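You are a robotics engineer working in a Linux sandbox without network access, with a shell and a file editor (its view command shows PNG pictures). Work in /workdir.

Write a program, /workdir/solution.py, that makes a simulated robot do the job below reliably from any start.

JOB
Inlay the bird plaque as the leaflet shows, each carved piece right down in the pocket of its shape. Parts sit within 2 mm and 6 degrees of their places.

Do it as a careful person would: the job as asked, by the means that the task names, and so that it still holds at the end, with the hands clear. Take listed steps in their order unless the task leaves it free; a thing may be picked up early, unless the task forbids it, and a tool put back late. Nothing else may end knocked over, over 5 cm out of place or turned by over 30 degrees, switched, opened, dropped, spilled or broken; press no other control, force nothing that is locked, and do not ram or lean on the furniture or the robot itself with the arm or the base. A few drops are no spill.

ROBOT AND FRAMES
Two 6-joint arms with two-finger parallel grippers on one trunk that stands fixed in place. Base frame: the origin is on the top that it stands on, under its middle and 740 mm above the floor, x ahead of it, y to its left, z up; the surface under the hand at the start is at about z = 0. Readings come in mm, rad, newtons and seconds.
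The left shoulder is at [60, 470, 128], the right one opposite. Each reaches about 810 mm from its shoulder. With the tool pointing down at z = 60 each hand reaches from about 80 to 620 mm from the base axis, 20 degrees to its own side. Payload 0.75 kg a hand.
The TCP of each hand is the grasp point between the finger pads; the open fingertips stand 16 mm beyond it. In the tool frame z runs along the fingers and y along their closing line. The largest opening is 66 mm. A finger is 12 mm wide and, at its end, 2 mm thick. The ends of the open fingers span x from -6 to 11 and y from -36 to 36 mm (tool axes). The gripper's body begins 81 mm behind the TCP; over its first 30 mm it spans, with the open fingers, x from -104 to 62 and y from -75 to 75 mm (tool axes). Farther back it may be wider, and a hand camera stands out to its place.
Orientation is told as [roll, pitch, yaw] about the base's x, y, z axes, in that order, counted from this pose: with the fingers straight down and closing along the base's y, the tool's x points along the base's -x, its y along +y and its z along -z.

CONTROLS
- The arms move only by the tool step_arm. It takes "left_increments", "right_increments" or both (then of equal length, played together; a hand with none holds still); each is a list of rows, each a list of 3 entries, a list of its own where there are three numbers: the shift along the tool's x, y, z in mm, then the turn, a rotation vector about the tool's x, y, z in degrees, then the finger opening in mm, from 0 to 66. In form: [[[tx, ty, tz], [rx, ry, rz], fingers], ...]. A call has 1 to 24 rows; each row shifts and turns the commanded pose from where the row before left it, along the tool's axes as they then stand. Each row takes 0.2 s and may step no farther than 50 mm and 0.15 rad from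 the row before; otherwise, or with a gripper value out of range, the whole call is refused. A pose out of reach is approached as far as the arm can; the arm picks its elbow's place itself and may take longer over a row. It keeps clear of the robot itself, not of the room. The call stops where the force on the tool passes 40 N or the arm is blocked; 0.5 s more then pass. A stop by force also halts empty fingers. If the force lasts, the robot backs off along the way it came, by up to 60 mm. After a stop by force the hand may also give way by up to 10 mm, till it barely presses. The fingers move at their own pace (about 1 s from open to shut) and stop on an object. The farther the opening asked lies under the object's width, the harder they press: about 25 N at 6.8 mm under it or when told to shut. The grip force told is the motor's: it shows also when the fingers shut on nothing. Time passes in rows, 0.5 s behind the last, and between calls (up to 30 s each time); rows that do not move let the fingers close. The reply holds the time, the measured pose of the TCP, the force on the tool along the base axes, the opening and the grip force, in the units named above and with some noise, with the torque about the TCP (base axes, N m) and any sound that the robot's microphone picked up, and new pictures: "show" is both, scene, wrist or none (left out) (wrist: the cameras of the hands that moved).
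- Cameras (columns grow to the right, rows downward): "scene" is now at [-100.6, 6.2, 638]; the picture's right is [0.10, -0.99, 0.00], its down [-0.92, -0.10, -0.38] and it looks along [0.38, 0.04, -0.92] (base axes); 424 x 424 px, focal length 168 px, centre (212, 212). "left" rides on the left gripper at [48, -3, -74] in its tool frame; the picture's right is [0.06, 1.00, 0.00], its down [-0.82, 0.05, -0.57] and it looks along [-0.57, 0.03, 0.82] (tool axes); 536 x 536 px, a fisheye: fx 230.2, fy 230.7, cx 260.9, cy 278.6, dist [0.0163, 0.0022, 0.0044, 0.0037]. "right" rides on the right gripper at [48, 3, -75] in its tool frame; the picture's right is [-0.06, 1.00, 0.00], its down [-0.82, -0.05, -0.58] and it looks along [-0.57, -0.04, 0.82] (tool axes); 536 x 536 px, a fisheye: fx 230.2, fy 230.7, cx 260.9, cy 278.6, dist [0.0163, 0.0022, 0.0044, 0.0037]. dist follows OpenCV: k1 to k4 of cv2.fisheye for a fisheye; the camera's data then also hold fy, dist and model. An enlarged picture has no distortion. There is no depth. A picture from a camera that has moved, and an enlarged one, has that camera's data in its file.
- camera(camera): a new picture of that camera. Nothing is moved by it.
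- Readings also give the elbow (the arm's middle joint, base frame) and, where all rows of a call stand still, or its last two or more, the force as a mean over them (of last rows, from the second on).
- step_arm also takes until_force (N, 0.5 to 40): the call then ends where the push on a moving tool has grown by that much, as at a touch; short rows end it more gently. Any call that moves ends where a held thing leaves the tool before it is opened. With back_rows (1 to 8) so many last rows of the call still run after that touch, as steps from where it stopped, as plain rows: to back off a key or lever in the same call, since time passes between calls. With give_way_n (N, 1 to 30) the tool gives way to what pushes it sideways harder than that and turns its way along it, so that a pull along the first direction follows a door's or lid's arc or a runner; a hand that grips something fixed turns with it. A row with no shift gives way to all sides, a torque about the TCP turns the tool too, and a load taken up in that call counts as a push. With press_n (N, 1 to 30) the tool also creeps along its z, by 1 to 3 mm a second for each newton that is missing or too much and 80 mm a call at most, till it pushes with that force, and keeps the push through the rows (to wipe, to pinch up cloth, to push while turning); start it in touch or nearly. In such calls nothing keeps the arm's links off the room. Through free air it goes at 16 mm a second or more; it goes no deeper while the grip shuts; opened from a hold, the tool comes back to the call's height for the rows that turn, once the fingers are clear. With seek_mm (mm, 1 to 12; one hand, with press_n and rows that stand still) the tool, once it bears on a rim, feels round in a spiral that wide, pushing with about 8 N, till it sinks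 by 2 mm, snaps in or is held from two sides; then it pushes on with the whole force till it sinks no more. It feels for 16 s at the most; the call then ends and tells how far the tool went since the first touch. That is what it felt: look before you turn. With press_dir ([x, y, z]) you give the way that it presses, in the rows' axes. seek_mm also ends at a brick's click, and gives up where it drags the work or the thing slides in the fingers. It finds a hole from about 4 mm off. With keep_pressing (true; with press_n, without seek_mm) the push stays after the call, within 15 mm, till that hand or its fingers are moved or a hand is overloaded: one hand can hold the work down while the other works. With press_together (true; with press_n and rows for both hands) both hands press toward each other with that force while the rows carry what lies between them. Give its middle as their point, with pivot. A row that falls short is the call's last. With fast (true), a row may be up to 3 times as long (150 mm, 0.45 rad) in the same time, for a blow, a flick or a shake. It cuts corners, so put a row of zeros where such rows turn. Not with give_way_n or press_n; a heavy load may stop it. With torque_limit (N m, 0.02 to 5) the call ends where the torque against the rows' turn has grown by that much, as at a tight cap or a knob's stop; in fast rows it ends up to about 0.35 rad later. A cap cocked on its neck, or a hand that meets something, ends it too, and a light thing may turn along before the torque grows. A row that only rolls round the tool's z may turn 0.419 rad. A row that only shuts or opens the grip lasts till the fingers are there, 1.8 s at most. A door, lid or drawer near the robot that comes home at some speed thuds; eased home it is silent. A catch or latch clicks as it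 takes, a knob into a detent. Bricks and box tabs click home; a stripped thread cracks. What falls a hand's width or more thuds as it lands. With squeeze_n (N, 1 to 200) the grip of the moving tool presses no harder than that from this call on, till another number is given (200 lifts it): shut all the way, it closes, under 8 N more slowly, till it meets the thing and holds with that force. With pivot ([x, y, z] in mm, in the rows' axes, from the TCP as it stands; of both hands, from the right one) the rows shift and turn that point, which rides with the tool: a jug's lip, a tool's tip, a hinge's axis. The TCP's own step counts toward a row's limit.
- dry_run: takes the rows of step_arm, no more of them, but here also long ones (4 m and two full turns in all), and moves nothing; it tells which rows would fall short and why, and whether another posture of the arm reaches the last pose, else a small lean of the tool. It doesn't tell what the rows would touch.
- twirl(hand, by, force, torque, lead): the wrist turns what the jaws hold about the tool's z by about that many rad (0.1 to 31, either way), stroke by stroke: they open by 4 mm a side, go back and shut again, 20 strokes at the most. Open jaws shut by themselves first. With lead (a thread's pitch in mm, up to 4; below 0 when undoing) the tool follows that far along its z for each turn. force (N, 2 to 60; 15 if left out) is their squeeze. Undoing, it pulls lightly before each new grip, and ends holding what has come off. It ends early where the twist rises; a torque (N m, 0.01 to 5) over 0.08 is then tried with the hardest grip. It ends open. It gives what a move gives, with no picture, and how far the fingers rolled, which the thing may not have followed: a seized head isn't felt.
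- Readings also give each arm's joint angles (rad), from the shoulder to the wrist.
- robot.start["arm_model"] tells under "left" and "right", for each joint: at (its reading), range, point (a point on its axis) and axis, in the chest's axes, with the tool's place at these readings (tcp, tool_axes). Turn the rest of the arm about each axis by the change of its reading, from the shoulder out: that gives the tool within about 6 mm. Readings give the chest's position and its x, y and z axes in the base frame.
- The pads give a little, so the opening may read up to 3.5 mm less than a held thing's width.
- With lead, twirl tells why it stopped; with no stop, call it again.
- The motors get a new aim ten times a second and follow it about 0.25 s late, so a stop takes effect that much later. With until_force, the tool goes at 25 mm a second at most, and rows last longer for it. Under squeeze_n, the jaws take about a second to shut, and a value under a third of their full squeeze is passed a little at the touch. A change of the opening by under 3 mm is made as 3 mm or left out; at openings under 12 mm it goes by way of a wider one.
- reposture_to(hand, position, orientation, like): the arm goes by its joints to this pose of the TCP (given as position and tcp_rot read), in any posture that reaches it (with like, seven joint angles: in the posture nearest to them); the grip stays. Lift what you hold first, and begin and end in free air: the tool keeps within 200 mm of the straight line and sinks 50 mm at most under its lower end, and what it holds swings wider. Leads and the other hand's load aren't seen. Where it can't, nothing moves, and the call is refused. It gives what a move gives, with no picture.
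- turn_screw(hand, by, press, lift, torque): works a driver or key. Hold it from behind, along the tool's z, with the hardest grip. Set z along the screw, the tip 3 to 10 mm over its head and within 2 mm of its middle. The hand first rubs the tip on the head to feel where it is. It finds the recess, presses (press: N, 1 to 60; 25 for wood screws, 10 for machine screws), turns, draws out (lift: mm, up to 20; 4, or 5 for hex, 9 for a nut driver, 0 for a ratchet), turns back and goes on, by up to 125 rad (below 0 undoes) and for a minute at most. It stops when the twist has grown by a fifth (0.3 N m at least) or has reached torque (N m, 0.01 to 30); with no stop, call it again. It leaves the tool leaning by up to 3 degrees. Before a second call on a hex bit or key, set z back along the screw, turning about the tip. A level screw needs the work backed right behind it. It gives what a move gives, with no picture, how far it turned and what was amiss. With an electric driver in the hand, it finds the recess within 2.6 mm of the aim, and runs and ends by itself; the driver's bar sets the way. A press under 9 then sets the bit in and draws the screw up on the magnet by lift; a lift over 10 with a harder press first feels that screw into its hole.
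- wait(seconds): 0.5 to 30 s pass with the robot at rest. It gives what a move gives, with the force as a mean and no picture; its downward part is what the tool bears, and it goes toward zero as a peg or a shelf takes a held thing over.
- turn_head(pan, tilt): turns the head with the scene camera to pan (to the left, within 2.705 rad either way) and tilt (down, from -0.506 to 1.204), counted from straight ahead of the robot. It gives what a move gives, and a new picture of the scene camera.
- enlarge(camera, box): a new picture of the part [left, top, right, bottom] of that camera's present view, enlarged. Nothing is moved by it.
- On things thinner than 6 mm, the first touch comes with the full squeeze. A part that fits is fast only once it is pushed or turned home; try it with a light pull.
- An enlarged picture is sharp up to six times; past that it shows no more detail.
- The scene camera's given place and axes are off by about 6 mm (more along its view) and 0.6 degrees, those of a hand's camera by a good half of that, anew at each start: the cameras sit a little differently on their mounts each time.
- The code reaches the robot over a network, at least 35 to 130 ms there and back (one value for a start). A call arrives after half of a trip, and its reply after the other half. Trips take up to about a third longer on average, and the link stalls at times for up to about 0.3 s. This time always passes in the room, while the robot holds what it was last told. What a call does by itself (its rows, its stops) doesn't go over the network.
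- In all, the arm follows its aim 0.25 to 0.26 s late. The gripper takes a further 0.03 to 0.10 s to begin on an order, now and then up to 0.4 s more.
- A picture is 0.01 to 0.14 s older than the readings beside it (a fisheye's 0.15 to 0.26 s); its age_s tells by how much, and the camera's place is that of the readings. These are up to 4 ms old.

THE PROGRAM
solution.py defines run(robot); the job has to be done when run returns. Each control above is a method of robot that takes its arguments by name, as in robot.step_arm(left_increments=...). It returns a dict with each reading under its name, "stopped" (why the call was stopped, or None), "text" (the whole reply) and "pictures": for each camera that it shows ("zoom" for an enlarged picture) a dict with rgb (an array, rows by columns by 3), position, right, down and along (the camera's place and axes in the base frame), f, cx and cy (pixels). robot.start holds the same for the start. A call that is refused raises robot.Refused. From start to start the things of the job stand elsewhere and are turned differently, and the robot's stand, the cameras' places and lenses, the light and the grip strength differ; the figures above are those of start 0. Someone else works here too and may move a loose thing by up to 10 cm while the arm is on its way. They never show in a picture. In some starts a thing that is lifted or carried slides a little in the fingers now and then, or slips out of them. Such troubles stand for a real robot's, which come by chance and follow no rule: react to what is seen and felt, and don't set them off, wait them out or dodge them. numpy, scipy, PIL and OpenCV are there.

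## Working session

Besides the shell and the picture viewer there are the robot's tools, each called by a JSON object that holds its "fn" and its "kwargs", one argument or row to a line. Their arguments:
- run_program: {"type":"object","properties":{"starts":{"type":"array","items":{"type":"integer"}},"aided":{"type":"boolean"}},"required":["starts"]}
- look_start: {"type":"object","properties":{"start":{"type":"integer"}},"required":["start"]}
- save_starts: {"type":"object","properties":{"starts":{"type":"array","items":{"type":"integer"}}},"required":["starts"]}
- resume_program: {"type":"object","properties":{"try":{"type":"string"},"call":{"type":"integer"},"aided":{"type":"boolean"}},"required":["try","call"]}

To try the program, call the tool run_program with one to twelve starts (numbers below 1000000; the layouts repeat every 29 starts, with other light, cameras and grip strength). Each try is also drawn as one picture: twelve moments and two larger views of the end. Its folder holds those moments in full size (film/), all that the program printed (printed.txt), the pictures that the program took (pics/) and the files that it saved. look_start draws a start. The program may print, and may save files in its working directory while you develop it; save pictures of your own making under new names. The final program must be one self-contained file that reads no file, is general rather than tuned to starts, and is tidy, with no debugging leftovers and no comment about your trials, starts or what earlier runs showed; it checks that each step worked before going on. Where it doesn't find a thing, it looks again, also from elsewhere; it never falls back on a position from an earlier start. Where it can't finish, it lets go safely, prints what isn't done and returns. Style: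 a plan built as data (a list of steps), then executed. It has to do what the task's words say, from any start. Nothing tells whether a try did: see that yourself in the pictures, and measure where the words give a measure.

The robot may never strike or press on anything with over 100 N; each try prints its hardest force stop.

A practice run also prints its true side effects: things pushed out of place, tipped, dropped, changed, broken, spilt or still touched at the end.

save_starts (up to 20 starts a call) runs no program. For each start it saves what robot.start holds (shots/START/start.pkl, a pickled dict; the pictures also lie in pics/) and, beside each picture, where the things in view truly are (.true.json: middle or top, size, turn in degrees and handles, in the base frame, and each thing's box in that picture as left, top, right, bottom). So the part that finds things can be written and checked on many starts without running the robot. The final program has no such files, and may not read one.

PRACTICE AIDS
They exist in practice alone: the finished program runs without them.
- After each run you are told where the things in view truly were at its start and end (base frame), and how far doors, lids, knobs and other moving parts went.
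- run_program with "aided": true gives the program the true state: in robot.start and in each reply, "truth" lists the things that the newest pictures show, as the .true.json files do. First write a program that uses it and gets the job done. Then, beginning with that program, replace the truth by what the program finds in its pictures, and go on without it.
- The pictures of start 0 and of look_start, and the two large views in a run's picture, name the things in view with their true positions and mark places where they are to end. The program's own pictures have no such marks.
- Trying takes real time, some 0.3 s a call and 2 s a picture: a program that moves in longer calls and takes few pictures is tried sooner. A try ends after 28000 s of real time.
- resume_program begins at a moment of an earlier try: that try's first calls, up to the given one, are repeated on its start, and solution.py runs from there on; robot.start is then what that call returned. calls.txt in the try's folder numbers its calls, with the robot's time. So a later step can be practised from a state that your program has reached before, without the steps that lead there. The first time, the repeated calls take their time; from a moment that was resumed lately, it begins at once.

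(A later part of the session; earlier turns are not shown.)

```bash
cd /workdir; wc -l src/*; cat dev/final.sh; cat dev/build.sh; cat src/a_geometry.py src/d_arms.py
```

```text
  115 src/a_geometry.py
  317 src/b_shapes.py
  266 src/c_vision.py
  219 src/d_arms.py
  184 src/e_table.py
  188 src/f_planning.py
  310 src/g_skills.py
  193 src/h_job.py
 1792 total
#!/bin/bash
cd /workdir; cat src/[a-y]_*.py | grep -v '#dbg$' > solution.py; python3 -m py_compile solution.py; wc -l solution.py; grep -n 'dbg\|note(\|peek(\|show(' solution.py | grep -v 'self.note(\|def note('
#!/bin/bash
cd /workdir; cat src/[a-y]_*.py "$@" dev/dbg.py > solution.py; python3 -m py_compile solution.py
import contextlib
import functools
import itertools
from collections import Counter
from dataclasses import dataclass

import cv2
import numpy as np
from numpy.lib.stride_tricks import sliding_window_view
from scipy.ndimage import map_coordinates, maximum_filter, median_filter
from scipy.optimize import least_squares
from scipy.spatial import ConvexHull
from scipy.spatial.transform import Rotation

# ----------------------------------------------------------------------------- geometry
# Lengths are in mm and angles in rad. A pose is a 4 x 4 matrix.

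inv = np.linalg.inv
norm = np.linalg.norm
DEG = np.pi / 180


def pose(shift=(0, 0, 0), turn=(0, 0, 0)):
    """The pose with this origin and this rotation vector."""
    matrix = np.eye(4)
    matrix[:3, :3] = cv2.Rodrigues(np.array(turn, float))[0]
    matrix[:3, 3] = shift
    return matrix


def flat_pose(x, y, z, yaw):
    return pose((x, y, z), (0, 0, yaw))


def turn_of(matrix):
    return Rotation.from_matrix(matrix[:3, :3]).as_rotvec()


def yaw_of(matrix):
    return np.arctan2(matrix[1, 0] - matrix[0, 1], matrix[0, 0] + matrix[1, 1])


def tilt_of(matrix):
    return np.arccos(np.clip(matrix[2, 2], -1, 1))


def carry(matrix, points):
    return np.asarray(points, float) @ matrix[:3, :3].T + matrix[:3, 3]


def raised(matrix, height):
    return pose((0, 0, height)) @ matrix


def between(start, end, share):
    return pose(share * (end[:3, 3] - start[:3, 3])) @ start @ pose(turn=share * turn_of(inv(start) @ end))


def apart(first, second, radius=30):
    """How far a thing of this radius moves from one pose to the other."""
    return np.hypot(norm(first[:3, 3] - second[:3, 3]), radius * norm(turn_of(inv(first) @ second)))


def wrap(angle):
    return (angle + np.pi) % (2 * np.pi) - np.pi


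def unit(vectors):
    return vectors / (norm(vectors, axis=-1, keepdims=True) + 1e-12)


def at_height(points, z):
    return np.column_stack([points, np.broadcast_to(z, len(points))])


def inward_normals(polygon):
    sides = unit(np.roll(polygon, -1, 0) - polygon)
    return np.column_stack([-sides[:, 1], sides[:, 0]])


def inset(polygon, margin):
    """An anticlockwise polygon with every side moved inward by the margin."""
    after = inward_normals(polygon)
    before = np.roll(after, 1, 0)
    return polygon + margin * (after + before) / (1 + (after * before).sum(1))[:, None]


def convex(points):
    """The anticlockwise polygon round these points, as seen from above."""
    return points[ConvexHull(points[:, :2].round(6)).vertices, :2]


def depth_inside(polygon, points):
    """How far each point lies inside the polygon (below zero: outside)."""
    sides = np.roll(polygon, -1, 0) - polygon
    offsets = points[:, None, :2] - polygon
    share = np.clip((offsets * sides).sum(2) / (sides ** 2).sum(1), 0, 1)
    distance = norm(offsets - share[..., None] * sides, axis=2).min(1)
    spans = (offsets[..., 1] >= 0) != (offsets[..., 1] >= sides[:, 1])
    left = (sides[:, 0] * offsets[..., 1] - sides[:, 1] * offsets[..., 0] > 0) == (sides[:, 1] > 0)
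    return np.where((spans & left).sum(1) % 2 == 1, distance, -distance)


def along_sides(polygon, spacing, trim=0.6):
    """Points spread along a polygon's sides, clear of the corners, and the side of each."""
    points, sides = [], []
    for index, (start, end) in enumerate(zip(polygon, np.roll(polygon, -1, 0))):
        length = norm(end - start)
        count = max(1, round((length - 2 * trim) / spacing))
        reach = trim + (np.arange(count) + 0.5) / count * (length - 2 * trim)
        points.append(start + np.outer(reach / length, end - start))
        sides += [index] * count
    return np.vstack(points), np.array(sides)


# ----------------------------------------------------------------------------- the arms

SIDES = {"left": 1, "right": -1}
TOOL_DOWN = pose(turn=(0, np.pi, 0))
SHOULDER = np.array([60.0, 470.0, 128.0])
UPPER_ARM, FOREARM, WRIST = 305.94, 300.0, 200.0
REACH = 598.0
WIDEST = 66.0
# How far each joint's aim has to lead, at the least, before friction lets the joint follow.
SLACK = np.array([0.0035, 0.010, 0.008, 0.002, 0.0025, 0.005])
USUAL_OFFSETS = np.array([0.015, 0.01, 0.01, 0.04, 0.04, 0.04, 10, 10])


def shoulder_of(side):
    return SHOULDER * (1, SIDES[side], 1)


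def joints_of(side, tool):
    """Heading, lean of the upper arm, bend of the elbow, and the wrist's roll, pitch and twist."""
    wrist = tool[:3, 3] - WRIST * tool[:3, 2] - shoulder_of(side)
    span = min(norm(wrist), UPPER_ARM + FOREARM)
    heading = np.arctan2(wrist[1], wrist[0])
    rise = np.arctan2(norm(wrist[:2]), wrist[2])
    upper = rise - np.arccos(np.clip((UPPER_ARM ** 2 + span ** 2 - FOREARM ** 2) / (2 * UPPER_ARM * span), -1, 1))
    fore = rise + np.arccos(np.clip((FOREARM ** 2 + span ** 2 - UPPER_ARM ** 2) / (2 * FOREARM * span), -1, 1))
    hand = (pose(turn=(0, -fore, 0)) @ pose(turn=(0, 0, -heading)) @ tool)[:3, :3]
    return np.array([heading, upper, fore - upper, np.arctan2(hand[1, 2], hand[0, 2]),
                     np.arccos(np.clip(hand[2, 2], -1, 1)), np.arctan2(hand[2, 1], -hand[2, 0])])


def tool_of(side, joints):
    heading, upper, bend, roll, pitch, twist = joints
    return (pose(shoulder_of(side), (0, 0, heading)) @ pose(turn=(0, upper, 0))
            @ pose((0, 0, UPPER_ARM), (0, bend, 0)) @ pose((0, 0, FOREARM), (0, 0, roll))
            @ pose(turn=(0, pitch, 0)) @ pose((0, 0, WRIST), (0, 0, twist)))


def within_reach(side, tool):
    """The pose, drawn level toward the shoulder as far as the arm would otherwise fall short."""
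    wrist = tool[:3, 3] - WRIST * tool[:3, 2] - shoulder_of(side)
    excess = norm(wrist[:2]) - np.sqrt(max(REACH ** 2 - wrist[2] ** 2, 0))
    return pose(-max(excess, 0) * unit(wrist * (1, 1, 0))) @ tool


def corrected(side, reading, offsets):
    """Where the tool is at this reading, given the offsets of six joints and of the shoulder's x and y."""
    return pose((*offsets[6:], 0)) @ tool_of(side, joints_of(side, reading) + offsets[:6])


def reading_for(side, tool, offsets):
    """The reading at which the tool is at this pose, or as near to it as the arm reaches."""
    joints = joints_of(side, within_reach(side, pose((*-offsets[6:], 0)) @ tool))
    return within_reach(side, tool_of(side, joints - offsets[:6]))


def glide(start, end, stride):
    """Poses along a straight line, the start left out, that are small enough steps for a row."""
    turn = turn_of(inv(start) @ end)
    count = max(1, int(np.ceil(max(norm(end[:3, 3] - start[:3, 3]) / stride, norm(turn) / 0.12))))
    return [between(start, end, step / count) for step in range(1, count + 1)]


def swing(side, start, end, stride):
    """Poses from start to end that follow the joints, but neither sag nor bulge upward or forward."""
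    first, last = joints_of(side, start), joints_of(side, end)
    poses = [start]
    for share in np.linspace(0, 1, 13)[1:]:
        tool = tool_of(side, first + share * (last - first))
        tool[0, 3] = min(tool[0, 3], max(start[0, 3], end[0, 3], 350))
        tool[2, 3] = np.clip(tool[2, 3], min(start[2, 3], end[2, 3]), start[2, 3] + share * (end[2, 3] - start[2, 3]))
        poses.append(tool)
    lengths = np.cumsum([0] + [max(norm(a[:3, 3] - b[:3, 3]) / stride, norm(turn_of(inv(a) @ b)) / 0.12)
                               for a, b in zip(poses, poses[1:])])
    count = max(1, int(np.ceil(lengths[-1])))
    path = []
    for place in np.interp(np.arange(1, count + 1) / count * lengths[-1], lengths, np.arange(13)):
        index = min(int(place), 11)
        path.append(between(poses[index], poses[index + 1], place - index))
    return path


class Hand:
    """One arm: what it was last told, what it reads, and its camera.

    tool and aim are the reading and the command, both corrected by the arm's offsets.
    """

    def __init__(self, robot, side):
        self.robot, self.side = robot, side
        self.offsets, self.lead = np.zeros(8), np.zeros(6)
        self.note(robot.start)
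        self.command, self.opening = self.reading, WIDEST
        self.lens = View(robot.start["pictures"][side])
        self.camera = self.told_camera = inv(self.reading) @ self.lens.pose
        self.held = None
        self.parked = False
        self.knocks = 0

    @property
    def tool(self):
        return corrected(self.side, self.reading, self.offsets)

    @property
    def aim(self):
        return corrected(self.side, self.command, self.offsets)

    def note(self, reply):
        self.reply = reply #dbg
        self.reading = pose(reply[self.side + "_position"])
        self.reading[:3, :3] = (Rotation.from_euler("xyz", reply[self.side + "_tcp_rot"]).as_matrix()
                                @ TOOL_DOWN[:3, :3])
        self.width = reply[self.side + "_gripper_width"]

    def play(self, aims, opening=None):
        """Leads the tool through these poses, one to a row. Tells whether nothing stopped it."""
        if opening is not None:
            self.opening = float(np.clip(opening, 0, WIDEST))
        self.parked = False
        lead = joints_of(self.side, self.command) - joints_of(self.side, self.reading) - self.lead
        commands = [reading_for(self.side, aim, self.offsets) for aim in aims]
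        for first in range(0, len(commands), 24):
            path = [self.command] + commands[first:first + 24]
            steps = [inv(start) @ end for start, end in zip(path, path[1:])]
            rows = [[step[:3, 3].tolist(), (turn_of(step) / DEG).tolist(), self.opening] for step in steps]
            reply = self.robot.step_arm(**{self.side + "_increments": rows})
            self.note(reply)
            self.command = path[-1]
            if reply["stopped"] or "out of reach" in reply["text"]:
                print("STOP", self.side, reply["stopped"], np.round((self.aim - self.tool)[:3, 3])) #dbg
                self.knocks += any(word in (reply["stopped"] or "") for word in ("force", "blocked"))
                self.command, self.lead = self.reading, np.zeros(6)
                return False
            if norm(self.command[:3, 3] - self.reading[:3, 3]) > 35:
                print("STOP lag", self.side, np.round((self.aim - self.tool)[:3, 3])) #dbg
                return False
        self.lead = np.clip(joints_of(self.side, self.command) - joints_of(self.side, self.reading) - lead,
                            -SLACK, SLACK)
        return True

    def travel(self, goal, height, opening=None):
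        """Rises to the height, swings over the goal and comes down to it."""
        up, over = (raised(tool, max(0, height - tool[2, 3])) for tool in (self.aim, goal))
        path = glide(self.aim, up, 20) + swing(self.side, up, over, 35) + glide(over, goal, 20)
        return self.play(path + [goal], opening)

    def shift(self, height, opening=None):
        """Moves straight up by this much, or down."""
        goal = raised(self.aim, height)
        return self.play(glide(self.aim, goal, 10) + [goal], opening)

    def park(self):
        """Goes up and aside, out of the scene camera's view and the other hand's way. Tells whether it did."""
        sign = SIDES[self.side]
        goal = flat_pose(340, 330 * sign, 270, -0.4 * sign) @ TOOL_DOWN
        self.shift(max(0, 70 - self.tool[2, 3]))
        self.parked = any(self.travel(goal, height, WIDEST) for height in (100, 130, 200))
        return self.parked

    def nudge(self, goal, opening=None):
        """One correction of the reading toward the goal, with each joint's slack taken up."""
        need = joints_of(self.side, goal) - joints_of(self.side, self.tool)
        slack = (np.sign(need) * SLACK - self.lead) * np.clip(np.abs(need) / 0.001 - 0.5, 0, 1)
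        aim = tool_of(self.side, joints_of(self.side, self.aim) + 0.85 * need + slack)
        return self.play(glide(self.aim, aim, 8) + [aim], opening)

    def settle(self, goal, tolerance, tries=5, opening=None):
        """Brings the reading to the goal. Tells whether nothing stopped the arm or held it up."""
        for _ in range(tries):
            if not self.nudge(goal, opening) or self.aim[2, 3] < self.tool[2, 3] - 23:
                return False
            if apart(self.tool, goal) < tolerance:
                break
        return True

    def look(self, point=None, half=None):
        """A picture from this hand: the whole of it, or a square round a point in the base frame.

        The view's pose is the camera's as the fingertips have shown it to sit on the hand.
        """
        if point is None:
            picture = self.robot.camera(camera=self.side)["pictures"][self.side]
        else:
            box = self.lens.box(carry(inv(self.tool @ self.camera), point), half)
            picture = self.robot.enlarge(camera=self.side, box=box)["pictures"]["zoom"]
        view = View(picture)
        view.pose = self.tool @ self.camera
        return view

    def covers(self, points):
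        """Which points (camera frame) lie behind the fingers."""
        return Fingers(self.width).hides(carry(self.camera, points), self.camera[:3, 3])

    def calibrate_arm(self, sightings, frame):
        """Finds the offsets by which sightings, as (reading, pose in the tool's frame), show a thing at this pose."""
        def errors(offsets):
            offs = [inv(corrected(self.side, reading, offsets)) @ frame @ inv(seen) for reading, seen in sightings]
            return np.concatenate([np.append(off[:3, 3], turn_of(off) / (0.4 * DEG)) for off in offs]
                                  + [offsets / USUAL_OFFSETS])

        self.offsets = least_squares(errors, self.offsets, x_scale=USUAL_OFFSETS, loss="soft_l1").x
        print("offsets", self.side, (self.offsets[:6] / DEG).round(1), self.offsets[6:].round(1), errors(self.offsets)[:-8].round(1).tolist()) #dbg

    def calibrate_camera(self):
        """Finds how the camera sits on the hand from where it sees the fingertips. Tells whether it did."""
        fingers = Fingers(self.width)
        view = self.look(carry(self.tool, (3, 0, 10)), 50)
        edges = fingers.edges(None).moved(inv(self.told_camera))
        outward = 4 * view.normals(edges) * np.sign(edges.rise[:, 1:2])
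        shifts = np.array(list(itertools.product(range(-9, 10), range(-9, 10), np.arange(-15, 16, 2.5))))
        pixels = np.round(view.project(edges.points + shifts[:, None])[None] + [[outward], [-outward]]).astype(int)
        pixels = np.clip(pixels, 0, view.size - 1)
        beside, within = np.log(view.smooth[..., 0] + 10)[pixels[..., 1], pixels[..., 0]]
        best = shifts[np.clip(beside - within, 0, 0.4).mean(1).argmax()]
        fit = fit_edges(view, fingers, pose(best) @ inv(self.told_camera), (2, 1, 0.6), (3, 0.004))
        print("calibrate", self.side, round(fit.support, 2), np.round((inv(fit.pose) - self.told_camera)[:3, 3], 1)) #dbg
        if fit.support > 0.6:
            self.camera = inv(fit.pose)
        return fit.support > 0.6
```

```bash
cd /workdir; cat src/f_planning.py
```

```text
# ----------------------------------------------------------------------------- choosing hands and grips

TIP_HEIGHT = 7.0
TRAVEL_HEIGHT = 100.0
PICK_GAP, RELEASE_GAP = 16.0, 9.0
ROLL = 52 * DEG
HAND_CAMERA = (48, 0, -74)
HAND_CORNERS = np.array(list(itertools.product((-104, 62), (-75, 75), (-81, -111))) + [(68, 0, -62)], float)
# Balls that enclose the hand (x, y, z and radius), and the radii of the robot's post and of an arm's base.
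HAND_BALLS = np.array([(0, 39, 10, 38), (0, -39, 10, 38), (0, 75, -85, 22), (0, -75, -85, 22), (-88, 0, -100, 28),
                       (0, 0, -130, 66), (0, 0, -WRIST, 48)], float)
POST, ARM_BASE = 28.0, 86.0


@dataclass(eq=False)
class Grip:
    """A way to hold a piece: the tool's pose in the piece's frame, and the width between the pads."""
    tool: np.ndarray
    width: float
    cost: float
    failures: int = 0


def pinches(outline):
    """Where two pads meet an outline squarely, as (firmness, heading, middle, width)."""
    rim = along_sides(outline, 0.25, 0)[0]
    found = []
    for heading in np.arange(0, 180, 2) * DEG:
        axes = pose(turn=(0, 0, heading))[:2, :2]
        along, across = (rim @ axes).T
        for offset in range(-10, 11, 2):
            under = np.abs(along - offset) < 5.5
            if not under.any():
                continue
            high, low = across[under].max(), across[under].min()
            first, second = along[under & (across > high - 0.35)], along[under & (across < low + 0.35)]
            overlap = min(first.max(), second.max()) - max(first.min(), second.min())
            firmness = overlap - 0.3 * abs(offset)
            if firmness > 2 and high - low < WIDEST - 14:
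                found.append((firmness, heading, axes @ (offset, (high + low) / 2), high - low))
    kept = []
    for pinch in sorted(found, key=lambda pinch: -pinch[0]):
        if all(abs(np.sin(pinch[1] - other[1])) > 0.3 for other in kept):
            kept.append(pinch)
    return kept


@functools.cache
def grips_of(model):
    """Each pinch, both ways round, with the hand upright or leaning about its closing line.

    A piece on its side is best taken by its faces, and an upturned one where it is narrow.
    """
    grips = []
    pad = pose((0, 0, 4) - Fingers.TIP)
    for firmness, heading, middle, width in pinches(model.outline)[:1 if model.round else 3]:
        cost = 6 * abs(np.sin(heading)) if model.on_side else 0.1 * width * (not model.upright) - 0.15 * firmness
        for turn, lean in itertools.product((0, np.pi), np.arange(-30, 31, 10) * DEG):
            z = max(TIP_HEIGHT + 5 * abs(np.sin(lean)), model.middle[2] - 8) + 4 * np.cos(lean)
            tool = flat_pose(*middle, z, heading + turn) @ TOOL_DOWN @ pose(turn=(0, lean, 0)) @ pad
            grips.append(Grip(tool, width, cost + (lean / ((20 if model.upright else 12) * DEG)) ** 2))
    return grips


def strain(side, tool, spare=1.0, headroom=22.0):
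    """How awkward it is for an arm to come down to this pose; infinite where it must not.

    spare is the share of the usual margin that is kept for later corrections,
    and headroom how far the gripper's body has to stay above the fingertips.
    """
    corners = carry(tool, HAND_CORNERS)
    leaflet = (500 + 0.35 * corners[:, 2] - corners[:, 0]).min()
    balls = carry(tool, HAND_BALLS[:, :3])[:, :2] * (1, SIDES[side])
    to_robot = np.minimum(norm(np.maximum(balls, 0), axis=1) - POST, norm(balls - SHOULDER[:2], axis=1) - ARM_BASE)
    to_robot = (to_robot - HAND_BALLS[:, 3]).min()
    if (min(leaflet, to_robot + 3) < 8 * spare or np.abs(corners[:, 1]).max() > 535 - 15 * spare
            or corners[:, 2].min() < carry(tool, Fingers.TIP)[2] + headroom + 7 * spare):
        return np.inf
    cost = np.exp(-leaflet / 15) + 4 * np.exp(-to_robot / 10)
    for stop, share in ((tool, spare), (raised(tool, max(25, TRAVEL_HEIGHT - tool[2, 3])), 0.3 * spare)):
        span = norm(stop[:3, 3] - WRIST * stop[:3, 2] - shoulder_of(side))
        heading, upper, _, roll, pitch, twist = joints_of(side, stop)
        elbow_out = SIDES[side] * UPPER_ARM * np.sin(upper) * np.sin(heading)
        if (span > REACH - 12 * share or upper < 0.05 * share - 0.25 or elbow_out > 30 - 10 * share
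                or abs(roll) > 1.2 or not 0.3 < pitch < 2.17 - 0.1 * share or abs(twist) > 3.0 - 0.2 * share):
            return np.inf
        cost += np.exp((span - 586) / 20) + np.exp((elbow_out - 15) / 10) + 0.04 * twist ** 2 + 0.3 * roll ** 2
    return cost


def crowding(table, tool, width, gap, but=None):
    """A cost for fingers that would come near other things."""
    spots = [(x, side * (width / 2 + out), 15) for x in (-3.5, 3.4, 10.3) for side in (1, -1)
             for out in (2, gap / 2 + 1, gap / 2 + 6)]
    return 0.25 * max(0.0, 5 - table.room(carry(tool, spots), but).min()) ** 2


def best_stop(table, side, model, frame, grip, gap, but=None, spare=1.0):
    """The least cost of holding a piece at this pose with this grip, and the piece's pose for it."""
    options = [(np.inf, frame)]
    for turn in turns_of(model):
        tool = frame @ turn @ grip.tool
        cost = strain(side, tool, spare)
        if cost < np.inf:
            options.append((cost + crowding(table, tool, grip.width, gap, but), frame @ turn))
    return min(options, key=lambda option: option[0])


def best_entry(table, side, model, goal, grip, but=None, spare=1.0):
    """The same over a pocket. There the camera has to see a round piece's wall, to tell whether it leans."""
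    cost, frame = best_stop(table, side, model, goal, grip, RELEASE_GAP, but, spare)
    return cost + 12 * (model.round and norm(carry(grip.tool, HAND_CAMERA)[:2]) < 20), frame


def choose_grip(table, piece, goal, detour):
    """The hand and grip that take a loose piece and, unless the detour is cheaper, bring it to the goal.

    Gives the cost, the side, the grip and the piece's pose to take it at.
    """
    options = [(np.inf, None, None, None)]
    for side, grip in itertools.product(SIDES, grips_of(piece.model)):
        cost, frame = best_stop(table, side, piece.model, piece.frame, grip, PICK_GAP, piece)
        if cost < np.inf:
            onward = detour
            if piece.model.upright:
                onward = min(detour, best_entry(table, side, piece.model, goal, grip, piece)[0])
            options.append((grip.cost + 2 * grip.failures + cost + onward, side, grip, frame))
    return min(options, key=lambda option: option[0])


def choose_relay(table, side, held, goal):
    """Free places on the table where this hand can stand the held piece for a better grip, the best first."""
    model, grip = held.model, held.grip
    spots = np.array(list(itertools.product(range(80, 221, 20), range(-160, 161, 20), [1.0])))
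    room = table.room(spots) - model.radius
    stretch = np.max([norm(spots[:, :2] - shoulder_of(other)[:2], axis=1) for other in SIDES], 0)
    spots = spots[np.argsort(np.exp(-room / 12) * 12 + np.exp((stretch - 560) / 20) + np.exp((110 - spots[:, 0]) / 20))]
    onward = [(other, next_grip, next_grip.cost + best_entry(table, other, model, goal, next_grip)[0])
              for other, next_grip in itertools.product(SIDES, grips_of(model))]
    onward = sorted((option for option in onward if option[2] < np.inf), key=lambda option: option[2])[:8]
    options = []
    for count, spot in enumerate(spots):
        for yaw in yaws_of(model, 15):
            cost, frame = best_stop(table, side, model, flat_pose(*spot[:2], 0, yaw), grip, RELEASE_GAP)
            if cost < np.inf:
                later = [rest + best_stop(table, other, model, frame, next_grip, PICK_GAP)[0]
                         for other, next_grip, rest in onward]
                options.append((cost + min(later + [30]), frame))
        if any(cost < 3 + count for cost, _ in options):
            break
    return [frame for _, frame in sorted(options, key=lambda option: option[0])]


def choose_tumble(table, side, held):
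    """Where to tip the held, toppled piece: from its side onto its base, or from upside down onto a side.

    Gives the piece's pose as it touches down on its edge, or None. It is to fall toward its pose's +z.
    """
    model, grip = held.model, held.grip
    closing = np.arctan2(-grip.tool[0, 1], grip.tool[1, 1])
    rolls = [pose(turn=(ROLL, 0, 0)) @ pose(turn=(0, 0, -yaw))
             for yaw in ([0] if model.on_side else [closing, closing + np.pi])]
    tips = [(x, sign * (grip.width / 2 + 2), Fingers.TIP[2]) for x in (-1.6, 8.5) for sign in (1, -1)]
    lowest = np.vstack([model.hull, carry(grip.tool, tips)])
    flanks = [(x, y, z) for x in range(-104, 63, 15) for y in (75, 0, -75) for z in (-81, -110)]
    spots = np.array(list(itertools.product(range(90, 421, 30), range(-120, 361, 30)))) * (1, SIDES[side])
    spots = at_height(spots, [table.ground(spot) for spot in spots])
    spots = spots[spots[:, 2] < PLAQUE_HEIGHT]
    cramp = 12 * np.exp((model.radius + 15 - table.room(spots + (0, 0, 1))) / 12)
    cramp += np.exp((110 - spots[:, 0]) / 20) + np.exp((280 - norm(spots - shoulder_of(side), axis=1)) / 15)
    cramp += [strain(side, pose(spot + (0, 0, 25)) @ TOOL_DOWN, 3.0) for spot in spots]
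    least, best = 60, None
    for index, roll, yaw in itertools.product(np.argsort(cramp), rolls, np.arange(0, 360, 15) * DEG):
        if cramp[index] + 1 > least:
            break
        frame = flat_pose(*spots[index], yaw) @ roll
        frame = raised(frame, spots[index, 2] - carry(frame, lowest)[:, 2].min())
        tool = frame @ grip.tool
        cost = cramp[index] + strain(side, tool, headroom=-30) + np.exp(-carry(tool, (0, 0, -WRIST))[0] / 40)
        if cost < least:
            body = carry(tool, flanks) - (0, 0, 8)
            cost += 20 * np.exp(-table.room(np.vstack([body, body - 30 * tool[:3, 2] * (1, 1, 0)])).min() / 8)
            if cost < least and body[:, 2].min() > 0:
                least, best = cost, frame
    print("  tumble cost", round(least, 1)) #dbg
    return best
```

```bash
cd /workdir; cat src/g_skills.py
```

```text
# ----------------------------------------------------------------------------- what a hand does
# Even when corrected, a hand's readings are a little off, by an amount that changes only slowly with
# its posture. So a thing is taken to be where the hand's camera sees it from the pose that is read,
# and the hand is steered by its readings to that place.

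SCALES = (0.88, 0.94, 1.0, 1.06, 1.12)
HOVER = 42.0
# Where a hand looks at the plaque from to learn its offsets: back, toward its own side, yaw and lean.
VANTAGES = ((30, 150, -40, 0), (10, 50, -130, 0), (90, 0, 10, 0), (10, 0, -60, -25))
# Where to aim beside the pocket's apparent place, try by try, along and across the fingers' pads.
FEELERS = ((0, 0), (0, 0), (0.8, 0), (-0.8, 0), (0, 0.7), (0, -0.7), (1.5, 0), (-1.5, 0))


class Trouble(Exception):
    """A step did not work out."""


def require(condition, problem):
    if not condition:
        raise Trouble(problem)


@dataclass
class Held:
    """A piece between the fingers: its pose in the tool's frame, and where and how it was taken."""
    model: Piece
    frame: np.ndarray
    origin: np.ndarray
    planned: Grip

    @property
    def kind(self):
        return self.model.kind

    @property
    def grip(self):
        return Grip(inv(self.frame), self.planned.width, 0.0)


def holds(hand):
    return hand.held is not None and hand.width > hand.held.planned.width - 5


def keep_turn(model, frame, like):
    """A round piece's pose turned about its axis to agree with another one."""
    return frame @ pose(turn=(0, 0, yaw_of(inv(frame) @ like))) if model.round else frame


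def looks_flat(view, frame):
    """Whether a berry (camera frame) shows its base: on its domed top, shade and sheen vary apart."""
    spots = np.mgrid[-7:7.5:0.5, -7:7.5:0.5].reshape(2, -1).T
    spots = spots[norm(spots, axis=1) < 7.3]
    colours = np.log(3 + view.sample(view.project(carry(frame, at_height(spots, PIECES["berry"].height)))))
    blur = np.exp(-0.5 * norm(spots[:, None] - spots, axis=2) ** 2)
    red, green, _ = (blur @ colours).T / blur.sum(1)
    return np.linalg.eigvalsh(np.cov(red, green))[0] < 0.011 ** 2


def search_piece(hand, expected, guess):
    """The piece that lies within some centimetres of the guess, at any yaw, on any face or leaning; or None.

    Where the picture leaves it open, its top is taken to face the way that was expected.
    """
    view = hand.look(carry(guess, expected.middle), expected.radius + 38)
    reaches = (3, 1.5, 0.8, 0.5)

    def merit(option):
        model, fit = option
        agrees = (view.pose @ fit.pose @ model.rest)[:3, 2] @ (guess @ expected.rest)[:3, 2] > 0.7
        return fit.support + 0.06 * agrees + 0.02 * (model is expected) - 0.05 * model.leaning

    options = []
    for on_side in (False, True):
        for model in (model for model in RESTS[expected.kind] if model.on_side == on_side):
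            top = guess[:3, 3] + (0, 0, model.height)
            overhead = Overhead(view, top, model.radius + 50, 0.8, hand.covers)
            starts = distinct(overhead.match(model, top, 34, yaws_of(model, 7.5), SCALES), 3)
            options += [(model, best_fit(view, model, [start], reaches, (5, 0.06), hand.covers))
                        for start in starts + [guess] * (model is expected)]
        if any(fit.support > CONVINCING for _, fit in options):
            break
    else:
        options = [(model, improve(view, model, fit, (7, *reaches), (5, 0.2), hand.covers))
                   for model, fit in sorted(options, key=merit)[-4:] + options[:2]]
    model, fit = max(options, key=merit)
    note("search " + model.kind, view, model, fit, hand.covers, hand) #dbg
    if fit.support < 0.68:
        return None
    model, frame = nearest_rest(model.kind, view.pose @ fit.pose @ model.rest)
    if model.round:
        model = RESTS[model.kind][int(looks_flat(view, inv(view.pose) @ frame))]
    print("  rests", RESTS[model.kind].index(expected), "->", RESTS[model.kind].index(model), [round(max([float(f.support) for m, f in options if m is r] + [0]), 2) for r in RESTS[model.kind]], "tilt", round(tilt_of(frame) / DEG)) #dbg
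    return Loose(model, keep_turn(model, frame, guess))


def refit_piece(hand, model, guess, hidden, tilt=0.06):
    """Looks closely at a piece that is within some millimetres and degrees of the guess.

    Gives its pose and the share of its edges that the picture bears out.
    """
    view = hand.look(carry(guess, model.middle), model.radius + 9)
    trust = (3, 3, 3, tilt, tilt, 0.15)
    fit = fit_edges(view, model, inv(view.pose) @ guess, (2.5, 1.2, 0.7, 0.5), trust, hidden)
    fit = improve(view, model, fit, (4, 2.5, 1.2, 0.7, 0.5), trust, hidden)
    note("refit " + model.kind, view, model, fit, hidden, hand) #dbg
    return keep_turn(model, view.pose @ fit.pose, guess), fit.support


def check_held(hand):
    """Measures anew how the piece sits between the fingers."""
    held = hand.held
    require(holds(hand), f"the {held.kind} is not between the fingers")
    frame, support = refit_piece(hand, held.model, hand.tool @ held.frame, hand.covers, 0.15)
    require(support > 0.5, f"the {held.kind} does not show between the fingers")
    print("  held", held.kind, round(support, 2), "moved", show(inv(held.frame) @ inv(hand.tool) @ frame), "width", hand.width, round(held.planned.width, 1)) #dbg
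    held.frame = inv(hand.tool) @ frame


def sight_plaque(hand, plaque, guess, rough=False):
    """Where the plaque appears to this hand. A rough guess may be off by centimetres."""
    view, trust = hand.look(), (10, 0.08)

    def hidden(points):
        covered = hand.covers(points)
        if hand.held:
            into = inv(hand.held.frame) @ hand.camera
            covered |= hand.held.model.hides(carry(into, points), into[:3, 3], 1.5)
        return covered

    fit = fit_edges(view, plaque, inv(view.pose) @ guess, (3, 1.5, 1), trust, hidden)
    if rough or fit.support < 0.7:
        top = carry(guess, plaque.middle)
        yaws = yaw_of(guess) + np.arange(-12, 13, 1.5) * DEG
        matches = Overhead(view, top, 200, 2, hidden).match(plaque, top, 45, yaws, SCALES)
        starts = [view.pose @ fit.pose] + [frame for _, frame in matches[:7]]
        fit = best_fit(view, plaque, starts, (6, 3, 1.5, 1), trust, hidden, CONVINCING)
        fit = improve(view, plaque, fit, (5, 3, 1.5, 1), trust, hidden)
    note("plaque", view, plaque, fit, hidden, hand) #dbg
    require(fit.support > 0.6 and fit.count > 50, "the plaque is not where it was")
    return view.pose @ fit.pose


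def calibrate(hand, table):
    """Learns how the camera sits on the hand, then the arm's offsets from several looks at the plaque."""
    require(any(hand.shift(height) and hand.calibrate_camera() for height in (0, -60, -60)),
            "the fingertips do not show")
    sign, sightings = SIDES[hand.side], []
    for back, aside, yaw, lean in VANTAGES:
        tool = (flat_pose(*(table.frame[:2, 3] + (-back, sign * aside)), 110, sign * yaw * DEG)
                @ TOOL_DOWN @ pose(turn=(0, lean * DEG, 0)))
        require(hand.travel(tool, 110, WIDEST), "the hand was stopped")
        seen = sight_plaque(hand, table.plaque, table.frame, rough=True)
        sightings.append((hand.reading, inv(hand.tool) @ seen))
        hand.calibrate_arm(sightings, table.frame)


def pick(hand, table, piece, grip, frame):
    """Takes a loose piece with this grip; frame is the piece's pose that the grip refers to.

    Where the piece proves to lie otherwise than thought, it notes that and takes nothing.
    """
    model = piece.model
    grip.failures += 1
    require(hand.travel(raised(frame @ grip.tool, HOVER), TRAVEL_HEIGHT, WIDEST), "the hand was stopped on its way")
    found = search_piece(hand, model, frame)
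    if found is None or table.is_hollow(found.frame):
        table.mistaken.append(piece)
        raise Trouble(f"the {piece.kind} is not where it was")
    seen, lying = found.frame, levelled(found.frame, found.model)
    print("  seen", piece.kind, show(inv(frame) @ seen)) #dbg
    if found.model is not model or norm(turn_of(inv(frame) @ lying)) > 15 * DEG:
        piece.model, piece.frame = found.model, lying
        grip.failures -= 1
        return
    stopped = f"the hand was stopped at the {piece.kind}"
    require(hand.settle(lying @ raised(grip.tool, 19), 2.0, opening=grip.width + PICK_GAP), stopped)
    seen, support = refit_piece(hand, model, seen, hand.covers)
    require(support > 0.55, f"the {piece.kind} is not where it was")
    lying = levelled(seen, model)
    goal = lying @ grip.tool
    print("  over grip", show(inv(raised(goal, 19)) @ hand.tool)) #dbg
    require(hand.settle(lying @ raised(grip.tool, 12), 2.0, 3) and hand.settle(goal, 1.2), stopped)
    require(apart(hand.tool, goal) < 5, stopped)
    print("  at grip", show(inv(goal) @ hand.tool)) #dbg
    hand.play([hand.aim] * 2, 0)
    table.loose = [other for other in table.loose if other is not piece]
    off = inv(hand.tool) @ seen @ grip.tool
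    between_pads = pose(off[:3, 3] * (1, 0, 1), turn_of(off) * (0, 1, 0)) @ inv(grip.tool)
    hand.held = Held(model, between_pads, lying, grip)
    require(hand.shift(24), f"the {piece.kind} could not be lifted")
    check_held(hand)
    grip.failures -= 1


def let_go(hand):
    """Opens the fingers a little, draws them up clear of the piece and opens them wide."""
    hand.play([hand.aim] * 2, hand.width + RELEASE_GAP)
    hand.held = None
    clear = raised(hand.tool, 20)
    hand.nudge(raised(hand.tool, 8))
    hand.settle(clear, 3.0, 3)
    hand.play([hand.aim], WIDEST)


def set_down(hand, table, frame):
    """Stands the held piece at this pose. The arm is soft enough to be aimed a little too low."""
    model = hand.held.model
    goal = frame @ inv(hand.held.frame)
    stopped = f"the hand was stopped with the {model.kind}"
    require(hand.travel(raised(goal, 35), TRAVEL_HEIGHT) and hand.settle(raised(goal, 11), 2.0, 4), stopped)
    for height in (8, 5, 2, -1, -4):
        require(hand.nudge(raised(goal, max(height, hand.tool[2, 3] - goal[2, 3] - 3))), stopped)
    print("  set down", show(inv(goal) @ hand.tool)) #dbg
    let_go(hand)
    table.loose.append(Loose(model, frame))


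def tumble(hand, table, frame):
    """Touches the held piece down on its edge, at this leaning pose, and lays it over.

    The lower finger is drawn out from under it while the upper one wipes it on its way.
    """
    model = hand.held.model
    goal, away = frame @ inv(hand.held.frame), unit(frame[:3, 2] * (1, 1, 0))
    spot = carry(frame, model.middle) + 8 * away
    stopped = f"the hand was stopped with the {model.kind}"
    require(hand.travel(raised(goal, 35), TRAVEL_HEIGHT) and hand.settle(raised(goal, 8), 2.0, 4), stopped)
    require(hand.nudge(raised(goal, 4)) and hand.settle(goal, 1.5, 2), stopped)
    print("  touch", show(inv(goal) @ hand.tool), (hand.tool - goal)[:3, 3].round(1)) #dbg
    hand.play([hand.aim] * 2, hand.width + 5.5)
    hand.held = None
    for distance, height in ((7, 0), (14, 0), (24, 3), (40, 8)):
        hand.nudge(pose(distance * away + (0, 0, height)) @ goal)
    hand.shift(40)
    fall = pose(turn=(np.pi / 2 - ROLL) * np.cross((0, 0, 1), away))
    model, fallen = nearest_rest(model.kind, fall @ frame @ model.rest)
    table.loose.append(Loose(model, flat_pose(*spot[:2], table.ground(spot), yaw_of(fallen))))


def insert(hand, table, frame):
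    """Lowers the held piece into the pocket at this pose. Gives where the plaque then appears."""
    held = hand.held
    place = inv(table.frame) @ frame
    stopped = f"the hand was stopped with the {held.kind}"
    goal = frame @ inv(held.frame)
    require(hand.travel(raised(goal, max(HOVER, TRAVEL_HEIGHT - 10 - goal[2, 3])), TRAVEL_HEIGHT), stopped)
    check_held(hand)
    seen = sight_plaque(hand, table.plaque, table.frame)
    print("  plaque seen", show(inv(table.frame @ place) @ seen @ place)) #dbg
    require(hand.settle(seen @ place @ raised(inv(held.frame), 26), 2.0, 2), stopped)
    seen = sight_plaque(hand, table.plaque, seen)
    for feeler in FEELERS:
        require(hand.settle(seen @ place @ raised(inv(held.frame), 12), 1.5, 3), stopped)
        check_held(hand)
        aside = pose((held.frame[:3, :3].T @ (*feeler, 0)) * (1, 1, 0))
        seen, height = lower(hand, table.plaque, seen, place @ aside)
        if height < POCKET_DEPTH - 2.5:
            return seen
        require(height < POCKET_DEPTH + 4, f"something is in the {held.kind}'s way")
    held.planned.failures += 1
    raise Trouble(f"the {held.kind} does not go into its pocket")


def lower(hand, plaque, seen, place):
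    """One try at the pocket, in short steps, each made only when the piece is in line.

    Gives where the plaque appears, and how high the piece has remained over the pocket's floor.
    """
    model = hand.held.model
    foot = at_height(model.outline, 0)
    lowest, idle = np.inf, 0
    for step in range(24):
        require(holds(hand), f"the {model.kind} is not between the fingers")
        if step % 3 == 0:
            seen = sight_plaque(hand, plaque, seen)
        off = inv(seen @ place) @ hand.tool @ hand.held.frame
        height = off[2, 3]
        astray = norm((carry(off, foot) - foot)[:, :2], axis=1).max()
        print("  lower", step, show(off), "astray %.2f" % astray, idle) #dbg
        if height < lowest - 0.4:
            lowest, idle = height, 0
        if height < 0.7 or idle > 3:
            break
        if height < POCKET_DEPTH - 3:
            aim = flat_pose(*off[:2, 3], max(height - 2, -0.7), yaw_of(off))
        elif astray < 0.6 + 0.03 * step or height < POCKET_DEPTH - 1.5:
            aim = pose((0, 0, height - 2))
        else:
            aim = pose((0, 0, max(POCKET_DEPTH + 1, height - 3)))
        idle += height - aim[2, 3] > 1.3
        require(hand.nudge(seen @ place @ aim @ inv(hand.held.frame)), f"the hand was stopped with the {model.kind}")
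    return seen, height


def check_seated(hand, plaque, pocket, seen):
    """Looks at the piece in a doubtful pocket, and lifts the doubt if it is right down."""
    model, place = PIECES[kind_of(pocket)], plaque.place_of(pocket)
    seen = sight_plaque(hand, plaque, seen)
    camera = hand.tool @ hand.camera
    cover = plaque.cover(pocket, inv(camera) @ seen)
    found, support = refit_piece(hand, model, seen @ place, lambda points: cover(points) | hand.covers(points))
    frame = inv(seen) @ found
    off = inv(place) @ frame
    print("RESULT", pocket, show(off), round(support, 2), "t", hand.reply["clock"]) #dbg
    resting = slid(frame, carry(inv(seen), camera[:3, 3]), model, place[2, 3])
    if support > 0.68 and abs(off[2, 3]) < 2.3 and tilt_of(off) < 4 * DEG and apart(resting, place, model.radius) < 2.2:
        plaque.filled[pocket] = resting
        plaque.doubtful.discard(pocket)
```

```bash
cd /workdir; cat src/h_job.py; cat dev/ed.py
```

```text
# ----------------------------------------------------------------------------- the job

# Where each hand looks from, in turn, for what the scene camera has missed.
LOOKOUTS = {"left": ((280, 300), (250, 60), (180, 200)), "right": ((280, -280), (250, -40), (180, -180))}


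class Job:
    """The two hands, what is known of the table, and the steps of the plan.

    Each step makes one try and tells whether it is done; it raises Trouble where
    things are not as they were seen.
    """

    def __init__(self, robot):
        self.hands = {side: Hand(robot, side) for side in SIDES}
        self.table = Table(robot)
        self.plaque = self.table.plaque
        self.relays = Counter()
        self.surveyed = False

    def prepare(self, side):
        """Learns how far off this hand's readings are."""
        hand = self.hands[side]
        self.find_plaque()
        self.clear_hands(but=hand)
        hand.park()
        calibrate(hand, self.table)
        return True

    def find_plaque(self):
        if self.table.frame is None:
            self.look_from_elsewhere(None)
        require(self.table.frame is not None, "the plaque is not to be seen")

    def look_over(self, recheck=False):
        self.clear_hands()
        self.table.survey(recheck)
        self.surveyed = True
        return self.table.frame is not None

    def inlay(self, pocket):
        """Brings a piece into this pocket, or as near to that as one grip can."""
        if pocket in self.plaque.inlaid:
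            return True
        kind = kind_of(pocket)
        require(pocket != "wing" or "body" in self.plaque.inlaid, "the body is not inlaid")
        self.find_plaque()
        if not self.candidates(kind) and pocket not in self.plaque.filled:
            self.look_from_elsewhere(kind)
        goal = self.table.frame @ self.plaque.place_of(pocket)
        piece = self.inspect(pocket, goal) if pocket in self.plaque.filled else self.select(pocket, goal)
        if pocket not in self.plaque.inlaid:
            self.plaque.empty(pocket)
            self.deliver(self.fetch(piece, pocket, goal), pocket, goal)
        return pocket in self.plaque.inlaid

    def clear_hand(self, hand):
        """Puts down what the hand still holds, and parks it. Tells whether it is out of the way."""
        if holds(hand):
            self.put_back(hand)
        hand.held = None
        return hand.parked or hand.park()

    def clear_hands(self, but=None):
        for hand in self.hands.values():
            require(hand is but or self.clear_hand(hand), f"the {hand.side} hand cannot get out of the way")

    def put_back(self, hand):
        """Stands the held piece where it came from, or on the table if that was on the plaque."""
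        held = hand.held
        try:
            aside = self.table.on_plaque(held.origin) and choose_relay(self.table, hand.side, held, held.origin)
            set_down(hand, self.table, aside[0] if aside else held.origin)
        except Trouble:
            let_go(hand)

    def candidates(self, kind):
        return [piece for piece in self.table.loose if piece.kind == kind]

    def look_from_elsewhere(self, kind):
        """Searches with the hands' cameras for the plaque, or for a piece of this kind."""
        table = self.table
        for side, places in LOOKOUTS.items():
            hand = self.hands[side]
            self.clear_hands(but=hand)
            for x, y in places:
                require(hand.travel(flat_pose(x, y, 190, 0) @ TOOL_DOWN, 190, WIDEST), "the hand was stopped")
                view, tile = hand.look(), (x + 20, y)
                if table.frame is None:
                    table.find_plaque(view, tile, LEANING, hand.covers)
                if table.frame is not None:
                    table.find_pieces([(view, tile)], LEANING, hand.covers)
                    if kind is None or self.candidates(kind):
                        return

    def detour(self, pocket):
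        """What it costs to stand a piece down on its way; this rises each time that it is done."""
        return 8 * 3 ** self.relays[pocket]

    def select(self, pocket, goal):
        """The loose piece to take next: one in the pocket's way, or else the handiest of its kind."""
        kind = kind_of(pocket)
        for piece in self.table.loose:
            gap = -depth_inside(footprint(goal, PIECES[kind]), footprint(piece.frame, piece.model)).max()
            if gap < 4 and piece.merit > SURE and self.table.on_plaque(piece.frame):
                return piece
        pieces = self.candidates(kind)
        require(pieces, f"no {kind} is to be seen")
        surest = max(piece.merit for piece in pieces)
        return min((piece for piece in pieces if piece.merit > min(0.3, 0.6 * surest)),
                   key=lambda piece: choose_grip(self.table, piece, goal, self.detour(pocket))[0]
                   - 5 * self.table.on_plaque(piece.frame))

    def choose(self, piece, pocket, goal):
        """A hand for this piece, with the other out of its way, the grip and the pose to take it at."""
        cost, side, grip, frame = choose_grip(self.table, piece, goal, self.detour(pocket))
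        if cost > 150 + self.detour(pocket):
            self.table.mistaken.append(piece)
            raise Trouble(f"the {piece.kind} is out of reach")
        print(" grip", side, round(cost, 1), round((np.pi - tilt_of(grip.tool)) / DEG), "width", round(grip.width), "at", frame[:3, 3].round(), piece.kind, RESTS[piece.kind].index(piece.model)) #dbg
        self.clear_hands(but=self.hands[side])
        return self.hands[side], grip, frame

    def inspect(self, pocket, goal):
        """Takes a fresh look at a doubtful pocket. Gives the piece that should be there."""
        piece = Loose(PIECES[kind_of(pocket)], goal)
        hand, grip, frame = self.choose(piece, pocket, goal)
        require(hand.travel(raised(frame @ grip.tool, HOVER), TRAVEL_HEIGHT, WIDEST), "the hand was stopped")
        seen = sight_plaque(hand, self.plaque, self.table.frame)
        require(hand.settle(seen @ inv(self.table.frame) @ frame @ raised(grip.tool, 28), 3.0, 3), "the hand was stopped")
        check_seated(hand, self.plaque, pocket, seen)
        return piece

    def fetch(self, piece, pocket, goal):
        """Takes the piece. Gives the hand that has it."""
        for _ in range(4):
            hand, grip, frame = self.choose(piece, pocket, goal)
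            pick(hand, self.table, piece, grip, frame)
            if hand.held:
                return hand
        raise Trouble(f"it is not clear how the {piece.kind} lies")

    def deliver(self, hand, pocket, goal):
        """Puts the held piece into the pocket; or tips it over, or stands it where it can be gripped better."""
        held = hand.held
        cost, frame = best_entry(self.table, hand.side, held.model, goal, held.grip, spare=0.4)
        tipping = None if held.model.upright else choose_tumble(self.table, hand.side, held)
        if tipping is not None:
            print(" tumble", tipping[:3, 3].round()) #dbg
            held.planned.failures += not held.model.on_side
            tumble(hand, self.table, tipping)
        elif held.model is PIECES[kind_of(pocket)] and cost < self.detour(pocket) + 4:
            seen = insert(hand, self.table, frame)
            let_go(hand)
            self.plaque.filled[pocket] = self.plaque.place_of(pocket)
            self.plaque.doubtful.add(pocket)
            check_seated(hand, self.plaque, pocket, seen)
        else:
            self.relays[pocket] += 1
            aside = choose_relay(self.table, hand.side, held, goal)
            require(aside, f"there is no place to stand the {held.kind}")
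            print(" relay", aside[0][:3, 3].round()) #dbg
            set_down(hand, self.table, aside[0])


# Each step: what to do, to which pocket, and how often to try. The pockets are taken in the leaflet's
# order; then the plaque is looked over, and whatever is not in order is done again.
PLAN = ([(Job.prepare, (side,), 2) for side in SIDES]
        + [(Job.inlay, (pocket,), 14) for pocket in POCKETS]
        + [(Job.look_over, (True,), 2)]
        + [(Job.inlay, (pocket,), 4) for pocket in POCKETS])


def run(robot):
    job = Job(robot)
    for action, arguments, tries in PLAN:
        print("=====", *arguments) #dbg
        for _ in range(tries):
            if sum(hand.knocks for hand in job.hands.values()) > 5:
                break
            try:
                if not job.surveyed:
                    job.look_over()
                if action(job, *arguments):
                    break
            except (Trouble, robot.Refused) as trouble:
                print(f"Looking again: {trouble}.")
                job.surveyed = False
    for hand in job.hands.values():
        with contextlib.suppress(robot.Refused):
            job.clear_hand(hand)
    missing = [pocket for pocket in POCKETS if pocket not in job.plaque.inlaid]
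    print("Not done: " + ", ".join(missing) if missing else "Done: every piece is inlaid.")
def sub(path, old, new):
    path='/workdir/'+path; s=open(path).read(); assert s.count(old)==1,(path,old,s.count(old)); open(path,'w').write(s.replace(old,new))
def between(path,a,b,new):
    p='/workdir/'+path; s=open(p).read(); i=s.index(a); j=s.index(b,i) if b else len(s); open(p,'w').write(s[:i]+new+s[j:])
```

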